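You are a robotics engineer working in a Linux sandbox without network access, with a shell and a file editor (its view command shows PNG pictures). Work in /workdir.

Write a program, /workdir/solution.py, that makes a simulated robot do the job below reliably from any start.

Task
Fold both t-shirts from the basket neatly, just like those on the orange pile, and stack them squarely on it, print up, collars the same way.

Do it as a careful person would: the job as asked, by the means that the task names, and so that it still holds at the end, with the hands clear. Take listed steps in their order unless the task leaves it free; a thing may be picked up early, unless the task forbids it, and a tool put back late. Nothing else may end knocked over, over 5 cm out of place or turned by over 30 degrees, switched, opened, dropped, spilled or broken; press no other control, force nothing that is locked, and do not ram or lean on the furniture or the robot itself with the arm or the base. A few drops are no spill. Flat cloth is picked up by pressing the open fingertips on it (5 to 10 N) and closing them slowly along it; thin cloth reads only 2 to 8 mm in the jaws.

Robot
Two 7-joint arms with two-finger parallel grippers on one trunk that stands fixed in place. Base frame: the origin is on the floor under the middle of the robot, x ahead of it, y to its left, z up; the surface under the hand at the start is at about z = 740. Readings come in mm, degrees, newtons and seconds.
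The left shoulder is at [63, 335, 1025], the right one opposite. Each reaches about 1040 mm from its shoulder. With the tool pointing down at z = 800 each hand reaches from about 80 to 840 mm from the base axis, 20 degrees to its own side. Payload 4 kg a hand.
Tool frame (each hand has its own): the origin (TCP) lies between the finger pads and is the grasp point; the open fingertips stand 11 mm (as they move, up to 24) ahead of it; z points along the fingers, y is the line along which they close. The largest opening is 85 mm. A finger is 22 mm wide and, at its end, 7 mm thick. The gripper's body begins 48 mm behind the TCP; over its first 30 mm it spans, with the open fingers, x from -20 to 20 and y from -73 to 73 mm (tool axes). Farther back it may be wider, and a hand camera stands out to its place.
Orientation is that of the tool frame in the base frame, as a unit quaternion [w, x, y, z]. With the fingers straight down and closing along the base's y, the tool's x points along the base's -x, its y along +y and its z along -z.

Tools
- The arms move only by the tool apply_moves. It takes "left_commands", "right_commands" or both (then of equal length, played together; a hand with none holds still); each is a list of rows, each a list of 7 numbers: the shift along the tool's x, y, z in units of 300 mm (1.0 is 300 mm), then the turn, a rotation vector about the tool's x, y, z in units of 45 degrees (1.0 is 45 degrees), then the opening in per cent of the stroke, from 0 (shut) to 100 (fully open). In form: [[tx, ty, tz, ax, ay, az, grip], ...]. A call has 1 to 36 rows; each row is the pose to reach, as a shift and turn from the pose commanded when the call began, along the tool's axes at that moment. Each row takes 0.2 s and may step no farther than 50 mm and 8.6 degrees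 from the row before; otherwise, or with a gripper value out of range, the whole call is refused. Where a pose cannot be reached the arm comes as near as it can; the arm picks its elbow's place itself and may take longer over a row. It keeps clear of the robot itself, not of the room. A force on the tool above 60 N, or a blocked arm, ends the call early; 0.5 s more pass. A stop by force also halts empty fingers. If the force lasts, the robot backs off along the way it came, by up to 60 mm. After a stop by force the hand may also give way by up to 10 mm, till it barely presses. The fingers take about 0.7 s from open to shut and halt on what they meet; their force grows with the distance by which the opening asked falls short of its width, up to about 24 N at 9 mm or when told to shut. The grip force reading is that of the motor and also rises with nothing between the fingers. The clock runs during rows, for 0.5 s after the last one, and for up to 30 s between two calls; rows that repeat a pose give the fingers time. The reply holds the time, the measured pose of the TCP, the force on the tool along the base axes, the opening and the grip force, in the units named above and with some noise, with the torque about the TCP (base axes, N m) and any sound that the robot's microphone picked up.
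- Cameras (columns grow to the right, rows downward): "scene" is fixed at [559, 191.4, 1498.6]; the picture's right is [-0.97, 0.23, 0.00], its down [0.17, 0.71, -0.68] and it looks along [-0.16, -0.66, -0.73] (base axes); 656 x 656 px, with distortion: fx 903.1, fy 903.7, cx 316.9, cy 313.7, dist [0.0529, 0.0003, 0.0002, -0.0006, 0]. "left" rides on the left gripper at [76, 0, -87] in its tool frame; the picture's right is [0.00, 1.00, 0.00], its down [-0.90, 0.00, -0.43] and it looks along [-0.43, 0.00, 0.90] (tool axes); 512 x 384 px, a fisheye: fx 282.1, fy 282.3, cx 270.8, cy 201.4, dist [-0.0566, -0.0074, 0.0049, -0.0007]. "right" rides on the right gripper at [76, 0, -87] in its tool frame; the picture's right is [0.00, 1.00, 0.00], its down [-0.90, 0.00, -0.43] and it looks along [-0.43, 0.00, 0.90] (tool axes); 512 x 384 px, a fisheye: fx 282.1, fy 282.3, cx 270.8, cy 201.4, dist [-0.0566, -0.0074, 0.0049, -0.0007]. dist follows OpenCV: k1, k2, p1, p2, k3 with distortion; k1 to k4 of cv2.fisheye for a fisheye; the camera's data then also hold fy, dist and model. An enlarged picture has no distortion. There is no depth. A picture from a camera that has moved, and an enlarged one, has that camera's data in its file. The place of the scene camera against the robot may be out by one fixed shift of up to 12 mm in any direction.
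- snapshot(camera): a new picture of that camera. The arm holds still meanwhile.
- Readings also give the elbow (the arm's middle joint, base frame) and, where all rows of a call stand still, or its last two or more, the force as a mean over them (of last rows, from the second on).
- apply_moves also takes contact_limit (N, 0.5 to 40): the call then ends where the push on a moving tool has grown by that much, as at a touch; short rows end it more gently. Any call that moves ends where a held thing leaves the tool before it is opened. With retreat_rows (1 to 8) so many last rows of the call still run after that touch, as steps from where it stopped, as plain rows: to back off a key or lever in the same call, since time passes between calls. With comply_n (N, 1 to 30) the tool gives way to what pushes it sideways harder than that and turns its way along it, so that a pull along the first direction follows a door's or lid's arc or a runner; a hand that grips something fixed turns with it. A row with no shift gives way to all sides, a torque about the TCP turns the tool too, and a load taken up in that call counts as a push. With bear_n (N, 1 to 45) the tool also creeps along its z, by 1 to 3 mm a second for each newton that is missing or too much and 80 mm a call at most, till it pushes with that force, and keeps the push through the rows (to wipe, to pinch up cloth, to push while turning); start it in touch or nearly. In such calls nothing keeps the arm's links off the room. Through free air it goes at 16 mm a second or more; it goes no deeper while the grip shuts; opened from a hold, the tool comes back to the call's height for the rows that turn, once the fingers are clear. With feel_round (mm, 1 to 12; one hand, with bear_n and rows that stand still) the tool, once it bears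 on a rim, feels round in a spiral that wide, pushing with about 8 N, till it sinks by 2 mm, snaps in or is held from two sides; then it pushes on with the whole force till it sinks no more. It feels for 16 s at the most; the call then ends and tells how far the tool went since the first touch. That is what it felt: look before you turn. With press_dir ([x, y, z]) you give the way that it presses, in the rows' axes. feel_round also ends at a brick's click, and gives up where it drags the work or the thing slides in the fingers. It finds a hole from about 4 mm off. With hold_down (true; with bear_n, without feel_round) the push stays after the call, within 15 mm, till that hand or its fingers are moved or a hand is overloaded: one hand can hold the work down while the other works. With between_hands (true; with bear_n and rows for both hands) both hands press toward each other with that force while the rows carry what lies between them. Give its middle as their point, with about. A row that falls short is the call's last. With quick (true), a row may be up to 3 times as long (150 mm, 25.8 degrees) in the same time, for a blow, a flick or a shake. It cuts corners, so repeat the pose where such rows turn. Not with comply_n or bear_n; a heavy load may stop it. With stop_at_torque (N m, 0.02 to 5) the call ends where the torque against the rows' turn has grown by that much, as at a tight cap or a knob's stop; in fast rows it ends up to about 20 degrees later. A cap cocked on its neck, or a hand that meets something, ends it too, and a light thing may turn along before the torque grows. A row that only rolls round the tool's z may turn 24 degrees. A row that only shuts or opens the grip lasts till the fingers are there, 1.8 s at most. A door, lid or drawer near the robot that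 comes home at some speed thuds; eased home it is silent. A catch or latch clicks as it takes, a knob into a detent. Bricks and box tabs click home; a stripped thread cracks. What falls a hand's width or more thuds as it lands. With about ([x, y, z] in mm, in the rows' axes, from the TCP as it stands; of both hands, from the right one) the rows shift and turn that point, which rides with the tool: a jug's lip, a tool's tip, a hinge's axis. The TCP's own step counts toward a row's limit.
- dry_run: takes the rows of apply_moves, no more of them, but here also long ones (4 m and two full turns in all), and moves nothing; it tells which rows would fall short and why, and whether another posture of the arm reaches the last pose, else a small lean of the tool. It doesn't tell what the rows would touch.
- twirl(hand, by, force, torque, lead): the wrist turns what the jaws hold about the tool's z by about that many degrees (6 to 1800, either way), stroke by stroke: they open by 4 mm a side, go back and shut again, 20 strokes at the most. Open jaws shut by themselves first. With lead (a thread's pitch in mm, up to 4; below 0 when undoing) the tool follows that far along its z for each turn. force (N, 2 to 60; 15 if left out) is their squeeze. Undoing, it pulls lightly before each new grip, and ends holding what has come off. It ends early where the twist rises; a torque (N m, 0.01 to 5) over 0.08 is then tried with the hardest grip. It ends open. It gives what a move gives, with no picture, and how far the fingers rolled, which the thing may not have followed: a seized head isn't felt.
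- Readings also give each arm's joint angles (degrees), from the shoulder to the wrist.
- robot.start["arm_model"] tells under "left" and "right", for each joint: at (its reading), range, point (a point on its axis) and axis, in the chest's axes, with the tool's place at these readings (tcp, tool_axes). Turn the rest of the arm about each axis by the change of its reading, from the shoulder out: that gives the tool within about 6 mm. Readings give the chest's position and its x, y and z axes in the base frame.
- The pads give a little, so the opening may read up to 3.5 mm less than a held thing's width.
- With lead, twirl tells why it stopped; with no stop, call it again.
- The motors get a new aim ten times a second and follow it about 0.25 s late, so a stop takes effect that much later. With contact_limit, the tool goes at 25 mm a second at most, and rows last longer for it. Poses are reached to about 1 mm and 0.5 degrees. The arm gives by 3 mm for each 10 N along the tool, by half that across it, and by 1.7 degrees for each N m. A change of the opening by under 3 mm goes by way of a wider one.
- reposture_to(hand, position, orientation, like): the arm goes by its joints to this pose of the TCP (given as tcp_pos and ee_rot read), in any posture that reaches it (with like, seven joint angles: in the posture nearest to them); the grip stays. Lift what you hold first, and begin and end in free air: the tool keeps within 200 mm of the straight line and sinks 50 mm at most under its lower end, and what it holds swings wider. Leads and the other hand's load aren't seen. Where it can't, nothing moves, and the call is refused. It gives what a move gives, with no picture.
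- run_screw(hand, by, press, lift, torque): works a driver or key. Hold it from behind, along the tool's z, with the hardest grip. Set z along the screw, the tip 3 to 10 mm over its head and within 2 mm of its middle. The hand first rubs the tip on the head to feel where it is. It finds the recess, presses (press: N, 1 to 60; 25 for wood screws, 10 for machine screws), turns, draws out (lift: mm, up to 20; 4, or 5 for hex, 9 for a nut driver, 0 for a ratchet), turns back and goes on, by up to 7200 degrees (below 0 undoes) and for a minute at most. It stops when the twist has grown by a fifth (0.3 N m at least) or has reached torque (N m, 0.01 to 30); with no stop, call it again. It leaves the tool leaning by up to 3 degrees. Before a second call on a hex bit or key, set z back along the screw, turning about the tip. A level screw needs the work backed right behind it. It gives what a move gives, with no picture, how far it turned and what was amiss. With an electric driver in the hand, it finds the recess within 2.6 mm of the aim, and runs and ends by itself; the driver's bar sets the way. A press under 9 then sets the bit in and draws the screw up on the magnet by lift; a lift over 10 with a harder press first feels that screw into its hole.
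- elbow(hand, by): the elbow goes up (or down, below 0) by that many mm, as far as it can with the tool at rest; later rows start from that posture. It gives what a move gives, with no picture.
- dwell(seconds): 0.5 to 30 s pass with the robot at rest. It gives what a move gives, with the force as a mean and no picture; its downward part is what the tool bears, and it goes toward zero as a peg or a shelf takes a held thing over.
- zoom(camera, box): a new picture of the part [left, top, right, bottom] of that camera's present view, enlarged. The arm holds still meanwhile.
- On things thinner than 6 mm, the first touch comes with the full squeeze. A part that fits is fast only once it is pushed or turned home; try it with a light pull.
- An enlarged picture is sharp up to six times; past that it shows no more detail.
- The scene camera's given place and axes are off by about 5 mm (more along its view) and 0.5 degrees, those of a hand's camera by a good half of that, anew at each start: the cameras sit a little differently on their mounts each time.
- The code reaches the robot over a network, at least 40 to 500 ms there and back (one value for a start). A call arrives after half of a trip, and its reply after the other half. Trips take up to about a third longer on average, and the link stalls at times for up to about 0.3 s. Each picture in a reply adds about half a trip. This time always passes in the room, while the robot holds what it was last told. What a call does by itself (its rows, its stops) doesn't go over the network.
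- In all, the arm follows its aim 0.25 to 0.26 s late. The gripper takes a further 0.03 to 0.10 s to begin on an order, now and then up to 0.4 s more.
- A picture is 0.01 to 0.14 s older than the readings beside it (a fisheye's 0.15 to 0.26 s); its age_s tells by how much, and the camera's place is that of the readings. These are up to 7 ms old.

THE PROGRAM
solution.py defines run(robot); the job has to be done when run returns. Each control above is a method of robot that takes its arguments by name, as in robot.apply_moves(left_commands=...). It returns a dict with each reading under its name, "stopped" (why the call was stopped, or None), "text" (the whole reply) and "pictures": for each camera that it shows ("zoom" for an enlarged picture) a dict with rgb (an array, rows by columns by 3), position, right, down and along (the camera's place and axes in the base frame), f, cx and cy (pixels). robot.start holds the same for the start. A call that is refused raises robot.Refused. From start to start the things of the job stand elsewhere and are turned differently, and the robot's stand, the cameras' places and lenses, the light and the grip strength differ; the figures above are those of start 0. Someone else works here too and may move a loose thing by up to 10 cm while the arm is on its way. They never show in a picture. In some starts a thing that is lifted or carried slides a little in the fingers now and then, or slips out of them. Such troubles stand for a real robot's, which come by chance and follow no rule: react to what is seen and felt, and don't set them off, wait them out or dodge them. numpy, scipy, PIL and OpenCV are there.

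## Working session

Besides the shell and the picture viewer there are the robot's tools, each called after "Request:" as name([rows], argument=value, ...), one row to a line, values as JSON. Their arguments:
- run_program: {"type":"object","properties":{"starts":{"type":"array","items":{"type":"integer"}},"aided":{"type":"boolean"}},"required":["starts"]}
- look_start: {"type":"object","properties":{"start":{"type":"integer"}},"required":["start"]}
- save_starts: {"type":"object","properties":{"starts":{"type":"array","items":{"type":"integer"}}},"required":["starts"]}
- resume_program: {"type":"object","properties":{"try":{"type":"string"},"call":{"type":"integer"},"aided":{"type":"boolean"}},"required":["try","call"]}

Start 0 reads:
time_s: 0.0
left_tcp_pos: [376.0, -11.2, 1030.9]
left_ee_rot: [0.0, -0.001, 1.0, 0.0]
left_ft_force: [0.4, -0.2, 0.3]
left_ft_torque: [-0.02, 0.02, 0.01]
left_opening: 85.6
left_finger_force: 0.1
left_joint angles: [32.1, 24.2, -23.0, 80.7, 9.4, 77.0, 124.6]
left_elbow: [204.6, 244.5, 1411.2]
right_tcp_pos: [402.2, -569.6, 1047.4]
right_ee_rot: [0.0, 0.0, 1.0, 0.0]
right_ft_force: [0.4, 0.5, -0.4]
right_ft_torque: [0.01, 0.03, 0.0]
right_opening: 85.1
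right_finger_force: 0.1
right_joint angles: [-17.1, 15.8, 24.2, 88.8, -6.6, 76.9, -138.0]
right_elbow: [172.4, -371.5, 1428.3]
chest position: [-0.0, 0.0, 1024.8]
chest axes: [[1.0, 0.0004, 0.0], [-0.0004, 1.0, 0.0], [0.0, 0.0, 1.0]]
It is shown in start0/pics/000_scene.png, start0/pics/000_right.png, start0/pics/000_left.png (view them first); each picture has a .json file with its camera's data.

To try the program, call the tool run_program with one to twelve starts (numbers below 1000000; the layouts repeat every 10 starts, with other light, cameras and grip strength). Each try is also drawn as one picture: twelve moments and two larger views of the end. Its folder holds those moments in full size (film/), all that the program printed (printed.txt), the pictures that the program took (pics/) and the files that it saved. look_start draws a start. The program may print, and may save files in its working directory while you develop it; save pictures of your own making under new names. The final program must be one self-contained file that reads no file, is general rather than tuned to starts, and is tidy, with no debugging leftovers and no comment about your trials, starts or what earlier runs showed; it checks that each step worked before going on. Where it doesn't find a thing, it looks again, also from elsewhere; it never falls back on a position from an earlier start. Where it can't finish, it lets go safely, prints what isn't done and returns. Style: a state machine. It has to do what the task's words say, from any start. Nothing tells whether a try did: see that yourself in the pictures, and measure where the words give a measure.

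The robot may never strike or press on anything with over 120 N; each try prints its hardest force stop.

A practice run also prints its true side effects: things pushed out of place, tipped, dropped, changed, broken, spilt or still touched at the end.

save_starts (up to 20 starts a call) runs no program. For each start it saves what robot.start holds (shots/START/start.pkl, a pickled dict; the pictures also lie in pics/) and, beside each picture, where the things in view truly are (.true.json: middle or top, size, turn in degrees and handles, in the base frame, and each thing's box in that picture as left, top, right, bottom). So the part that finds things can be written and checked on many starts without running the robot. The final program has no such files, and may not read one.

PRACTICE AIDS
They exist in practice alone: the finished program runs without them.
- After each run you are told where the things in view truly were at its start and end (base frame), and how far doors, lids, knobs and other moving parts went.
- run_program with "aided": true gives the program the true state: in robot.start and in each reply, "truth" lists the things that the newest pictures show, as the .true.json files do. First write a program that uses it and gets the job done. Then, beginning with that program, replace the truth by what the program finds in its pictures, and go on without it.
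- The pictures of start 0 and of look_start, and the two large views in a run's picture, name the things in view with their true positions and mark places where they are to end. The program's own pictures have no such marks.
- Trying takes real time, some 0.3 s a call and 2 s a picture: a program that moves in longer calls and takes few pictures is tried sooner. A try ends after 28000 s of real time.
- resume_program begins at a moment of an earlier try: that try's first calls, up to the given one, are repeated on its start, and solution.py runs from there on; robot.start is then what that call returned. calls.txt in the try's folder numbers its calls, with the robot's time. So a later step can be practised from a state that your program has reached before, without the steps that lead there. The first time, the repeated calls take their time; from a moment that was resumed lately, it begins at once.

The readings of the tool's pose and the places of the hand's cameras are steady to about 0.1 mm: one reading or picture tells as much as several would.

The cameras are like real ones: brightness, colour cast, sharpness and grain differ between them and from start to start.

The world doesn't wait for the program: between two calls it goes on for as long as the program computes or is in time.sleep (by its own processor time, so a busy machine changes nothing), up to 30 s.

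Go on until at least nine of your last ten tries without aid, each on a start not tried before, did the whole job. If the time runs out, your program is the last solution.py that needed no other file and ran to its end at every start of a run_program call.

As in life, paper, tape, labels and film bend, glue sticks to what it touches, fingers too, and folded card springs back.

```bash
cd /workdir; ls -laR . | head -50; nproc; free -g; python3 -c "import numpy, scipy, cv2, PIL; print(numpy.__version__, scipy.__version__, cv2.__version__, PIL.__version__)"; pip list 2>/dev/null | head -50
```

```text
.:
total 16
drwxr-xr-x  4 agent agent 4096 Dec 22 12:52 .
drwxr-xr-x 22 root  root  4096 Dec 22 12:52 ..
drwxr-xr-x  2 agent agent 4096 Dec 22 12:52 pics
drwxr-xr-x  3 agent agent 4096 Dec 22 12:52 start0

./pics:
total 8
drwxr-xr-x 2 agent agent 4096 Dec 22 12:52 .
drwxr-xr-x 4 agent agent 4096 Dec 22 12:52 ..

./start0:
total 12
drwxr-xr-x 3 agent agent 4096 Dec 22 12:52 .
drwxr-xr-x 4 agent agent 4096 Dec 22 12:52 ..
drwxr-xr-x 2 agent agent 4096 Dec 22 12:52 pics

./start0/pics:
total 912
drwxr-xr-x 2 agent agent   4096 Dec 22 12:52 .
drwxr-xr-x 3 agent agent   4096 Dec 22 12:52 ..
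-rw-r--r-- 1 agent agent    269 Jan  1  1970 000_left.json
-rw-r--r-- 1 agent agent 228992 Jan  1  1970 000_left.png
-rw-r--r-- 1 agent agent    274 Jan  1  1970 000_right.json
-rw-r--r-- 1 agent agent 225559 Jan  1  1970 000_right.png
-rw-r--r-- 1 agent agent    272 Jan  1  1970 000_scene.json
-rw-r--r-- 1 agent agent 450737 Jan  1  1970 000_scene.png
2
               total        used        free      shared  buff/cache   available
Mem:               3           0           3           0           0           3
Swap:              0           0           0
2.3.5 1.16.1 4.12.0 12.3.0
```

View /workdir/start0/pics/000_scene.png

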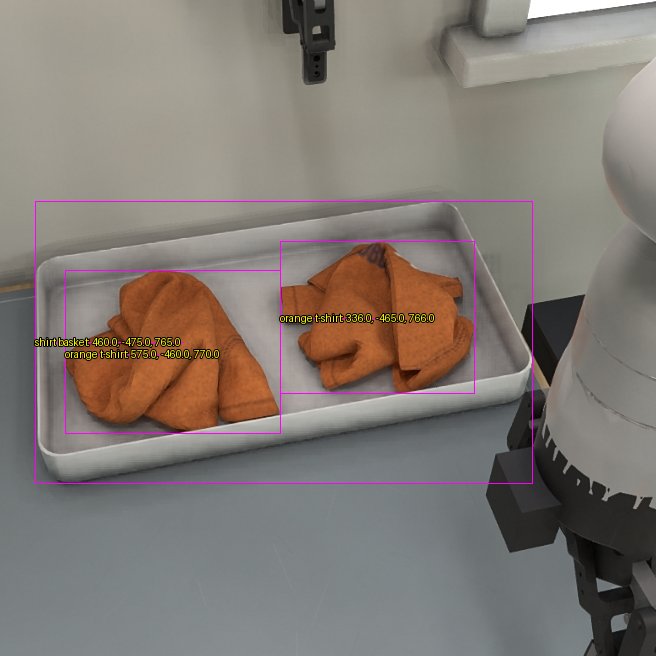

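View /workdir/start0/pics/000_left.png

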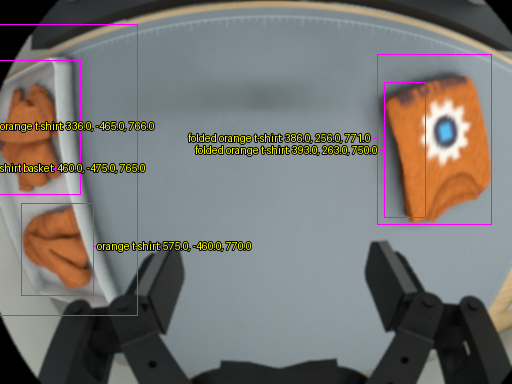

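View /workdir/start0/pics/000_right.png

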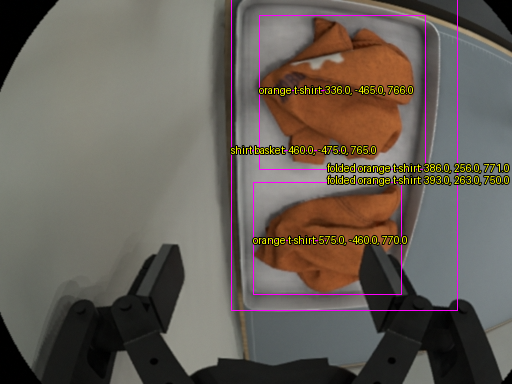

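Request:
save_starts(starts=[0,1,2,3,4,5,6,7,8,9,10,11,12,13,14,15,16,17,18,19])

```text
shots/0: start.pkl, pics/000_scene.true.json, pics/000_right.true.json, pics/000_left.true.json
shots/1: start.pkl, pics/000_scene.true.json, pics/000_right.true.json, pics/000_left.true.json
shots/2: start.pkl, pics/000_scene.true.json, pics/000_right.true.json, pics/000_left.true.json
shots/3: start.pkl, pics/000_scene.true.json, pics/000_right.true.json, pics/000_left.true.json
shots/4: start.pkl, pics/000_scene.true.json, pics/000_right.true.json, pics/000_left.true.json
shots/5: start.pkl, pics/000_scene.true.json, pics/000_right.true.json, pics/000_left.true.json
shots/6: start.pkl, pics/000_scene.true.json, pics/000_right.true.json, pics/000_left.true.json
shots/7: start.pkl, pics/000_scene.true.json, pics/000_right.true.json, pics/000_left.true.json
shots/8: start.pkl, pics/000_scene.true.json, pics/000_right.true.json, pics/000_left.true.json
shots/9: start.pkl, pics/000_scene.true.json, pics/000_right.true.json, pics/000_left.true.json
shots/10: start.pkl, pics/000_scene.true.json, pics/000_right.true.json, pics/000_left.true.json
shots/11: start.pkl, pics/000_scene.true.json, pics/000_right.true.json, pics/000_left.true.json
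shots/12: start.pkl, pics/000_scene.true.json, pics/000_right.true.json, pics/000_left.true.json
shots/13: start.pkl, pics/000_scene.true.json, pics/000_right.true.json, pics/000_left.true.json
shots/14: start.pkl, pics/000_scene.true.json, pics/000_right.true.json, pics/000_left.true.json
shots/15: start.pkl, pics/000_scene.true.json, pics/000_right.true.json, pics/000_left.true.json
shots/16: start.pkl, pics/000_scene.true.json, pics/000_right.true.json, pics/000_left.true.json
shots/17: start.pkl, pics/000_scene.true.json, pics/000_right.true.json, pics/000_left.true.json
shots/18: start.pkl, pics/000_scene.true.json, pics/000_right.true.json, pics/000_left.true.json
shots/19: start.pkl, pics/000_scene.true.json, pics/000_right.true.json, pics/000_left.true.json
```

Request:
look_start(start=1)

```text
time_s: 0.0
left_tcp_pos: [374.4, -37.0, 1060.9]
left_ee_rot: [0.0, 0.0, 1.0, 0.0]
left_ft_force: [0.2, 0.0, 0.1]
left_ft_torque: [-0.01, -0.02, -0.02]
left_opening: 85.1
left_finger_force: 0.2
left_joint angles: [54.1, 23.9, 7.7, 73.3, -3.2, 83.0, 133.4]
left_elbow: [164.8, 192.8, 1408.0]
right_tcp_pos: [287.6, -358.6, 1006.0]
right_ee_rot: [-0.001, 0.0, 1.0, 0.001]
right_ft_force: [-0.4, 0.3, 0.7]
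right_ft_torque: [0.02, -0.02, -0.01]
right_opening: 85.2
right_finger_force: 0.0
right_joint angles: [-100.2, -27.8, -59.8, 120.3, -24.6, 76.1, -130.1]
right_elbow: [87.6, -130.8, 1394.6]
chest position: [-0.0, -0.1, 1024.8]
chest axes: [[1.0, 0.0, 0.0], [0.0, 1.0, 0.0], [0.0, 0.0, 1.0]]
pictures: runs/002_start1/pics/000_scene.png, runs/002_start1/pics/000_right.png, runs/002_start1/pics/000_left.png
```

```bash
cd /workdir; cat start0/pics/*.json; echo; ls shots/0 shots/0/pics; for f in shots/0/pics/*.true.json; do echo $f; cat $f; echo; done; python3 -c "
import pickle
d=pickle.load(open('shots/0/start.pkl','rb'))
for k,v in d.items():
    if k=='pictures':
        for c,p in v.items():
            print(c,{a:(b if a!='rgb' else b.shape) for a,b in p.items()})
    else: print(k,v)
"
```

```text
{"position": [299.3, -11.3, 1119.0], "right": [-0.0014, 1.0, -0.0018], "down": [0.903, 0.002, 0.4298], "along": [0.4298, -0.001, -0.903], "f": 282.1, "cx": 270.8, "cy": 201.4, "fy": 282.3, "dist": [-0.0566, -0.0074, 0.0049, -0.0007], "model": "fisheye", "age_s": 0.226}{"position": [325.5, -569.6, 1134.2], "right": [-0.0016, 1.0, -0.0016], "down": [0.9031, 0.0021, 0.4295], "along": [0.4295, -0.0007, -0.9031], "f": 282.1, "cx": 270.8, "cy": 201.4, "fy": 282.3, "dist": [-0.0566, -0.0074, 0.0049, -0.0007], "model": "fisheye", "age_s": 0.158}{"position": [559.0, 191.4, 1498.6], "right": [-0.9721, 0.2344, 0.0], "down": [0.1713, 0.7104, -0.6827], "along": [-0.16, -0.6636, -0.7307], "f": 903.1, "cx": 316.9, "cy": 313.7, "fy": 903.7, "dist": [0.0529, 0.0003, 0.0002, -0.0006, 0], "model": "radial", "age_s": 0.073}
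shots/0:
pics
start.pkl

shots/0/pics:
000_left.json
000_left.png
000_left.true.json
000_right.json
000_right.png
000_right.true.json
000_scene.json
000_scene.png
000_scene.true.json
shots/0/pics/000_left.true.json
{"time_s": 0.0, "things": [{"name": "orange t-shirt", "centre": [575.0, -460.0, 770.0], "corners": [[476.0, -368.0, 751.0], [540.0, -569.0, 752.0], [686.0, -497.0, 749.0], [638.0, -382.0, 775.0]], "top_z": 817.0, "own_corners": [[557.0, -452.0, 745.0], [591.0, -511.0, 745.0], [612.0, -548.0, 749.0], [510.0, -386.0, 745.0]], "lies_open": 0.24, "neck": [574.0, -575.0, 745.0], "box": [21, 203, 93, 295]}, {"name": "orange t-shirt", "centre": [336.0, -465.0, 766.0], "corners": [[257.0, -405.0, 754.0], [328.0, -579.0, 764.0], [441.0, -538.0, 759.0], [419.0, -390.0, 746.0]], "top_z": 813.0, "own_corners": [[388.0, -459.0, 749.0], [369.0, -467.0, 746.0], [299.0, -407.0, 745.0], [420.0, -545.0, 745.0]], "lies_open": 0.22, "neck": [287.0, -509.0, 746.0], "box": [-9, 60, 80, 194]}, {"name": "shirt basket", "centre": [460.0, -475.0, 765.0], "size": [280.0, 500.0, 50.0], "yaw": -91.0, "tilt": 0, "foot_top_z": [740.0, 790.0], "box": [-19, 24, 137, 315]}, {"name": "folded orange t-shirt", "centre": [386.0, 256.0, 771.0], "size": [189.0, 229.0, 21.0], "yaw": -66.0, "tilt": 0, "foot_top_z": [761.0, 782.0], "box": [377, 54, 491, 224]}, {"name": "folded orange t-shirt", "centre": [393.0, 263.0, 750.0], "size": [189.0, 229.0, 21.0], "yaw": -68.0, "tilt": 0, "foot_top_z": [738.0, 762.0], "box": [384, 82, 425, 217]}]}
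shots/0/pics/000_right.true.json
{"time_s": 0.0, "things": [{"name": "orange t-shirt", "centre": [575.0, -460.0, 770.0], "corners": [[476.0, -368.0, 751.0], [540.0, -569.0, 752.0], [686.0, -497.0, 749.0], [638.0, -382.0, 775.0]], "top_z": 817.0, "own_corners": [[557.0, -452.0, 745.0], [591.0, -511.0, 745.0], [612.0, -548.0, 749.0], [510.0, -386.0, 745.0]], "lies_open": 0.24, "neck": [574.0, -575.0, 745.0], "box": [253, 182, 401, 294]}, {"name": "orange t-shirt", "centre": [336.0, -465.0, 766.0], "corners": [[257.0, -405.0, 754.0], [328.0, -579.0, 764.0], [441.0, -538.0, 759.0], [419.0, -390.0, 746.0]], "top_z": 813.0, "own_corners": [[388.0, -459.0, 749.0], [369.0, -467.0, 746.0], [299.0, -407.0, 745.0], [420.0, -545.0, 745.0]], "lies_open": 0.22, "neck": [287.0, -509.0, 746.0], "box": [259, 15, 425, 169]}, {"name": "shirt basket", "centre": [460.0, -475.0, 765.0], "size": [280.0, 500.0, 50.0], "yaw": -91.0, "tilt": 0, "foot_top_z": [740.0, 790.0], "box": [231, -5, 457, 310]}, {"name": "folded orange t-shirt", "centre": [386.0, 256.0, 771.0], "size": [189.0, 229.0, 21.0], "yaw": -66.0, "tilt": 0, "foot_top_z": [761.0, 782.0], "box": [547, 128, 566, 204]}, {"name": "folded orange t-shirt", "centre": [393.0, 263.0, 750.0], "size": [189.0, 229.0, 21.0], "yaw": -68.0, "tilt": 0, "foot_top_z": [738.0, 762.0], "box": [542, 121, 566, 201]}]}
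shots/0/pics/000_scene.true.json
{"time_s": 0.0, "things": [{"name": "orange t-shirt", "centre": [575.0, -460.0, 770.0], "corners": [[476.0, -368.0, 751.0], [540.0, -569.0, 752.0], [686.0, -497.0, 749.0], [638.0, -382.0, 775.0]], "top_z": 817.0, "own_corners": [[557.0, -452.0, 745.0], [591.0, -511.0, 745.0], [612.0, -548.0, 749.0], [510.0, -386.0, 745.0]], "lies_open": 0.24, "neck": [574.0, -575.0, 745.0], "box": [65, 270, 280, 433]}, {"name": "orange t-shirt", "centre": [336.0, -465.0, 766.0], "corners": [[257.0, -405.0, 754.0], [328.0, -579.0, 764.0], [441.0, -538.0, 759.0], [419.0, -390.0, 746.0]], "top_z": 813.0, "own_corners": [[388.0, -459.0, 749.0], [369.0, -467.0, 746.0], [299.0, -407.0, 745.0], [420.0, -545.0, 745.0]], "lies_open": 0.22, "neck": [287.0, -509.0, 746.0], "box": [280, 241, 474, 393]}, {"name": "shirt basket", "centre": [460.0, -475.0, 765.0], "size": [280.0, 500.0, 50.0], "yaw": -91.0, "tilt": 0, "foot_top_z": [740.0, 790.0], "box": [35, 201, 532, 483]}, {"name": "folded orange t-shirt", "centre": [386.0, 256.0, 771.0], "size": [189.0, 229.0, 21.0], "yaw": -66.0, "tilt": 0, "foot_top_z": [761.0, 782.0]}, {"name": "folded orange t-shirt", "centre": [393.0, 263.0, 750.0], "size": [189.0, 229.0, 21.0], "yaw": -68.0, "tilt": 0, "foot_top_z": [738.0, 762.0]}]}
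stopped None
text time_s: 0.0
left_tcp_pos: [376.0, -11.2, 1030.9]
left_ee_rot: [0.0, -0.001, 1.0, 0.0]
left_ft_force: [0.4, -0.2, 0.3]
left_ft_torque: [-0.02, 0.02, 0.01]
left_opening: 85.6
left_finger_force: 0.1
left_joint angles: [32.1, 24.2, -23.0, 80.7, 9.4, 77.0, 124.6]
left_elbow: [204.6, 244.5, 1411.2]
right_tcp_pos: [402.2, -569.6, 1047.4]
right_ee_rot: [0.0, 0.0, 1.0, 0.0]
right_ft_force: [0.4, 0.5, -0.4]
right_ft_torque: [0.01, 0.03, 0.0]
right_opening: 85.1
right_finger_force: 0.1
right_joint angles: [-17.1, 15.8, 24.2, 88.8, -6.6, 76.9, -138.0]
right_elbow: [172.4, -371.5, 1428.3]
chest position: [-0.0, 0.0, 1024.8]
chest axes: [[1.0, 0.0004, 0.0], [-0.0004, 1.0, 0.0], [0.0, 0.0, 1.0]]
time_s 0.0
left_tcp_pos [376.0, -11.2, 1030.9]
left_ee_rot [0.0, -0.001, 1.0, 0.0]
left_ft_force [0.4, -0.2, 0.3]
left_ft_torque [-0.02, 0.02, 0.01]
left_opening 85.6
left_finger_force 0.1
left_joint angles [32.1, 24.2, -23.0, 80.7, 9.4, 77.0, 124.6]
left_elbow [204.6, 244.5, 1411.2]
right_tcp_pos [402.2, -569.6, 1047.4]
right_ee_rot [0.0, 0.0, 1.0, 0.0]
right_ft_force [0.4, 0.5, -0.4]
right_ft_torque [0.01, 0.03, 0.0]
right_opening 85.1
right_finger_force 0.1
right_joint angles [-17.1, 15.8, 24.2, 88.8, -6.6, 76.9, -138.0]
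right_elbow [172.4, -371.5, 1428.3]
chest position [-0.0, 0.0, 1024.8]
chest axes [[1.0, 0.0004, 0.0], [-0.0004, 1.0, 0.0], [0.0, 0.0, 1.0]]
scene {'position': array([ 559. ,  191.4, 1498.6]), 'right': array([-0.9721,  0.2344,  0.    ]), 'down': array([ 0.1713,  0.7104, -0.6827]), 'along': array([-0.16  , -0.6636, -0.7307]), 'f': 903.1, 'cx': 316.9, 'cy': 313.7, 'fy': 903.7, 'dist': array([ 0.0529,  0.0003,  0.0002, -0.0006,  0.    ]), 'model': 'radial', 'age_s': 0.073, 'rgb': (656, 656, 3)}
right {'position': array([ 325.5, -569.6, 1134.2]), 'right': array([-0.0016,  1.    , -0.0016]), 'down': array([0.9031, 0.0021, 0.4295]), 'along': array([ 4.295e-01, -7.000e-04, -9.031e-01]), 'f': 282.1, 'cx': 270.8, 'cy': 201.4, 'fy': 282.3, 'dist': array([-0.0566, -0.0074,  0.0049, -0.0007]), 'model': 'fisheye', 'age_s': 0.158, 'rgb': (384, 512, 3)}
left {'position': array([ 299.3,  -11.3, 1119. ]), 'right': array([-0.0014,  1.    , -0.0018]), 'down': array([0.903 , 0.002 , 0.4298]), 'along': array([ 0.4298, -0.001 , -0.903 ]), 'f': 282.1, 'cx': 270.8, 'cy': 201.4, 'fy': 282.3, 'dist': array([-0.0566, -0.0074,  0.0049, -0.0007]), 'model': 'fisheye', 'age_s': 0.226, 'rgb': (384, 512, 3)}
arm_model {'left': {'at': [32.08, 24.17, -22.97, 80.66, 9.43, 77.04, 124.62], 'range': [[-175.0, 175.0], [-126.0, 126.0], [-175.0, 175.0], [2.0, 145.0], [-175.0, 175.0], [-117.0, 117.0], [-175.0, 175.0]], 'point': [[60.0, 330.0, -128.4], [62.9, 334.6, 0.0], [139.2, 294.2, 191.9], [207.2, 244.7, 384.9], [317.6, 73.8, 339.2], [376.2, -11.2, 315.5], [376.0, -11.4, 148.0]], 'axis': [[0.0, 0.0, -1.0], [0.5311, 0.8473, 0.0], [0.3469, -0.2175, 0.9123], [0.7907, 0.591, -0.1598], [0.5541, -0.8018, -0.224], [0.8227, 0.5685, -0.0001], [0.0001, -0.0003, -1.0]], 'slides': [False, False, False, False, False, False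, False], 'tcp': [376.1, -11.4, 6.0], 'tool_axes': [[-1.0, -0.0005, -0.0001], [-0.0005, 1.0, -0.0003], [0.0001, -0.0003, -1.0]]}, 'right': {'at': [-17.07, 15.77, 24.24, 88.78, -6.58, 76.87, -137.98], 'range': [[-175.0, 175.0], [-126.0, 126.0], [-175.0, 175.0], [2.0, 145.0], [-175.0, 175.0], [-117.0, 117.0], [-175.0, 175.0]], 'point': [[60.0, -330.0, -128.4], [58.4, -335.1, 0.0], [111.2, -358.0, 202.5], [170.0, -370.0, 404.2], [324.9, -501.0, 356.2], [401.7, -569.9, 332.1], [401.9, -569.7, 164.6]], 'axis': [[0.0, 0.0, 1.0], [0.2935, 0.956, 0.0], [-0.2598, 0.0798, -0.9624], [0.6453, 0.7557, -0.1116], [-0.7238, 0.6516, 0.2272], [0.669, 0.7432, 0.0], [0.0, 0.0001, 1.0]], 'slides': [False, False, False, False, False, False, False], 'tcp': [401.9, -569.7, 22.6], 'tool_axes': [[-1.0, -0.0005, 0.0], [-0.0005, 1.0, -0.0001], [0.0, -0.0001, -1.0]]}}
```

```bash
cd /workdir; mkdir -p view; python3 -c "
import cv2,numpy as np
for g in range(2):
    rows=[]
    for s in range(g*5,g*5+5):
        a=[cv2.imread(f'shots/{s}/pics/000_{c}.png') for c in ['scene','left','right']]
        a[0]=cv2.resize(a[0],(384,384))
        r=np.hstack(a); cv2.putText(r,str(s),(5,25),0,1,(0,0,255),2)
        rows.append(r)
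    cv2.imwrite(f'view/starts{g}.png',np.vstack(rows))
"
```

```text
(no output)
```

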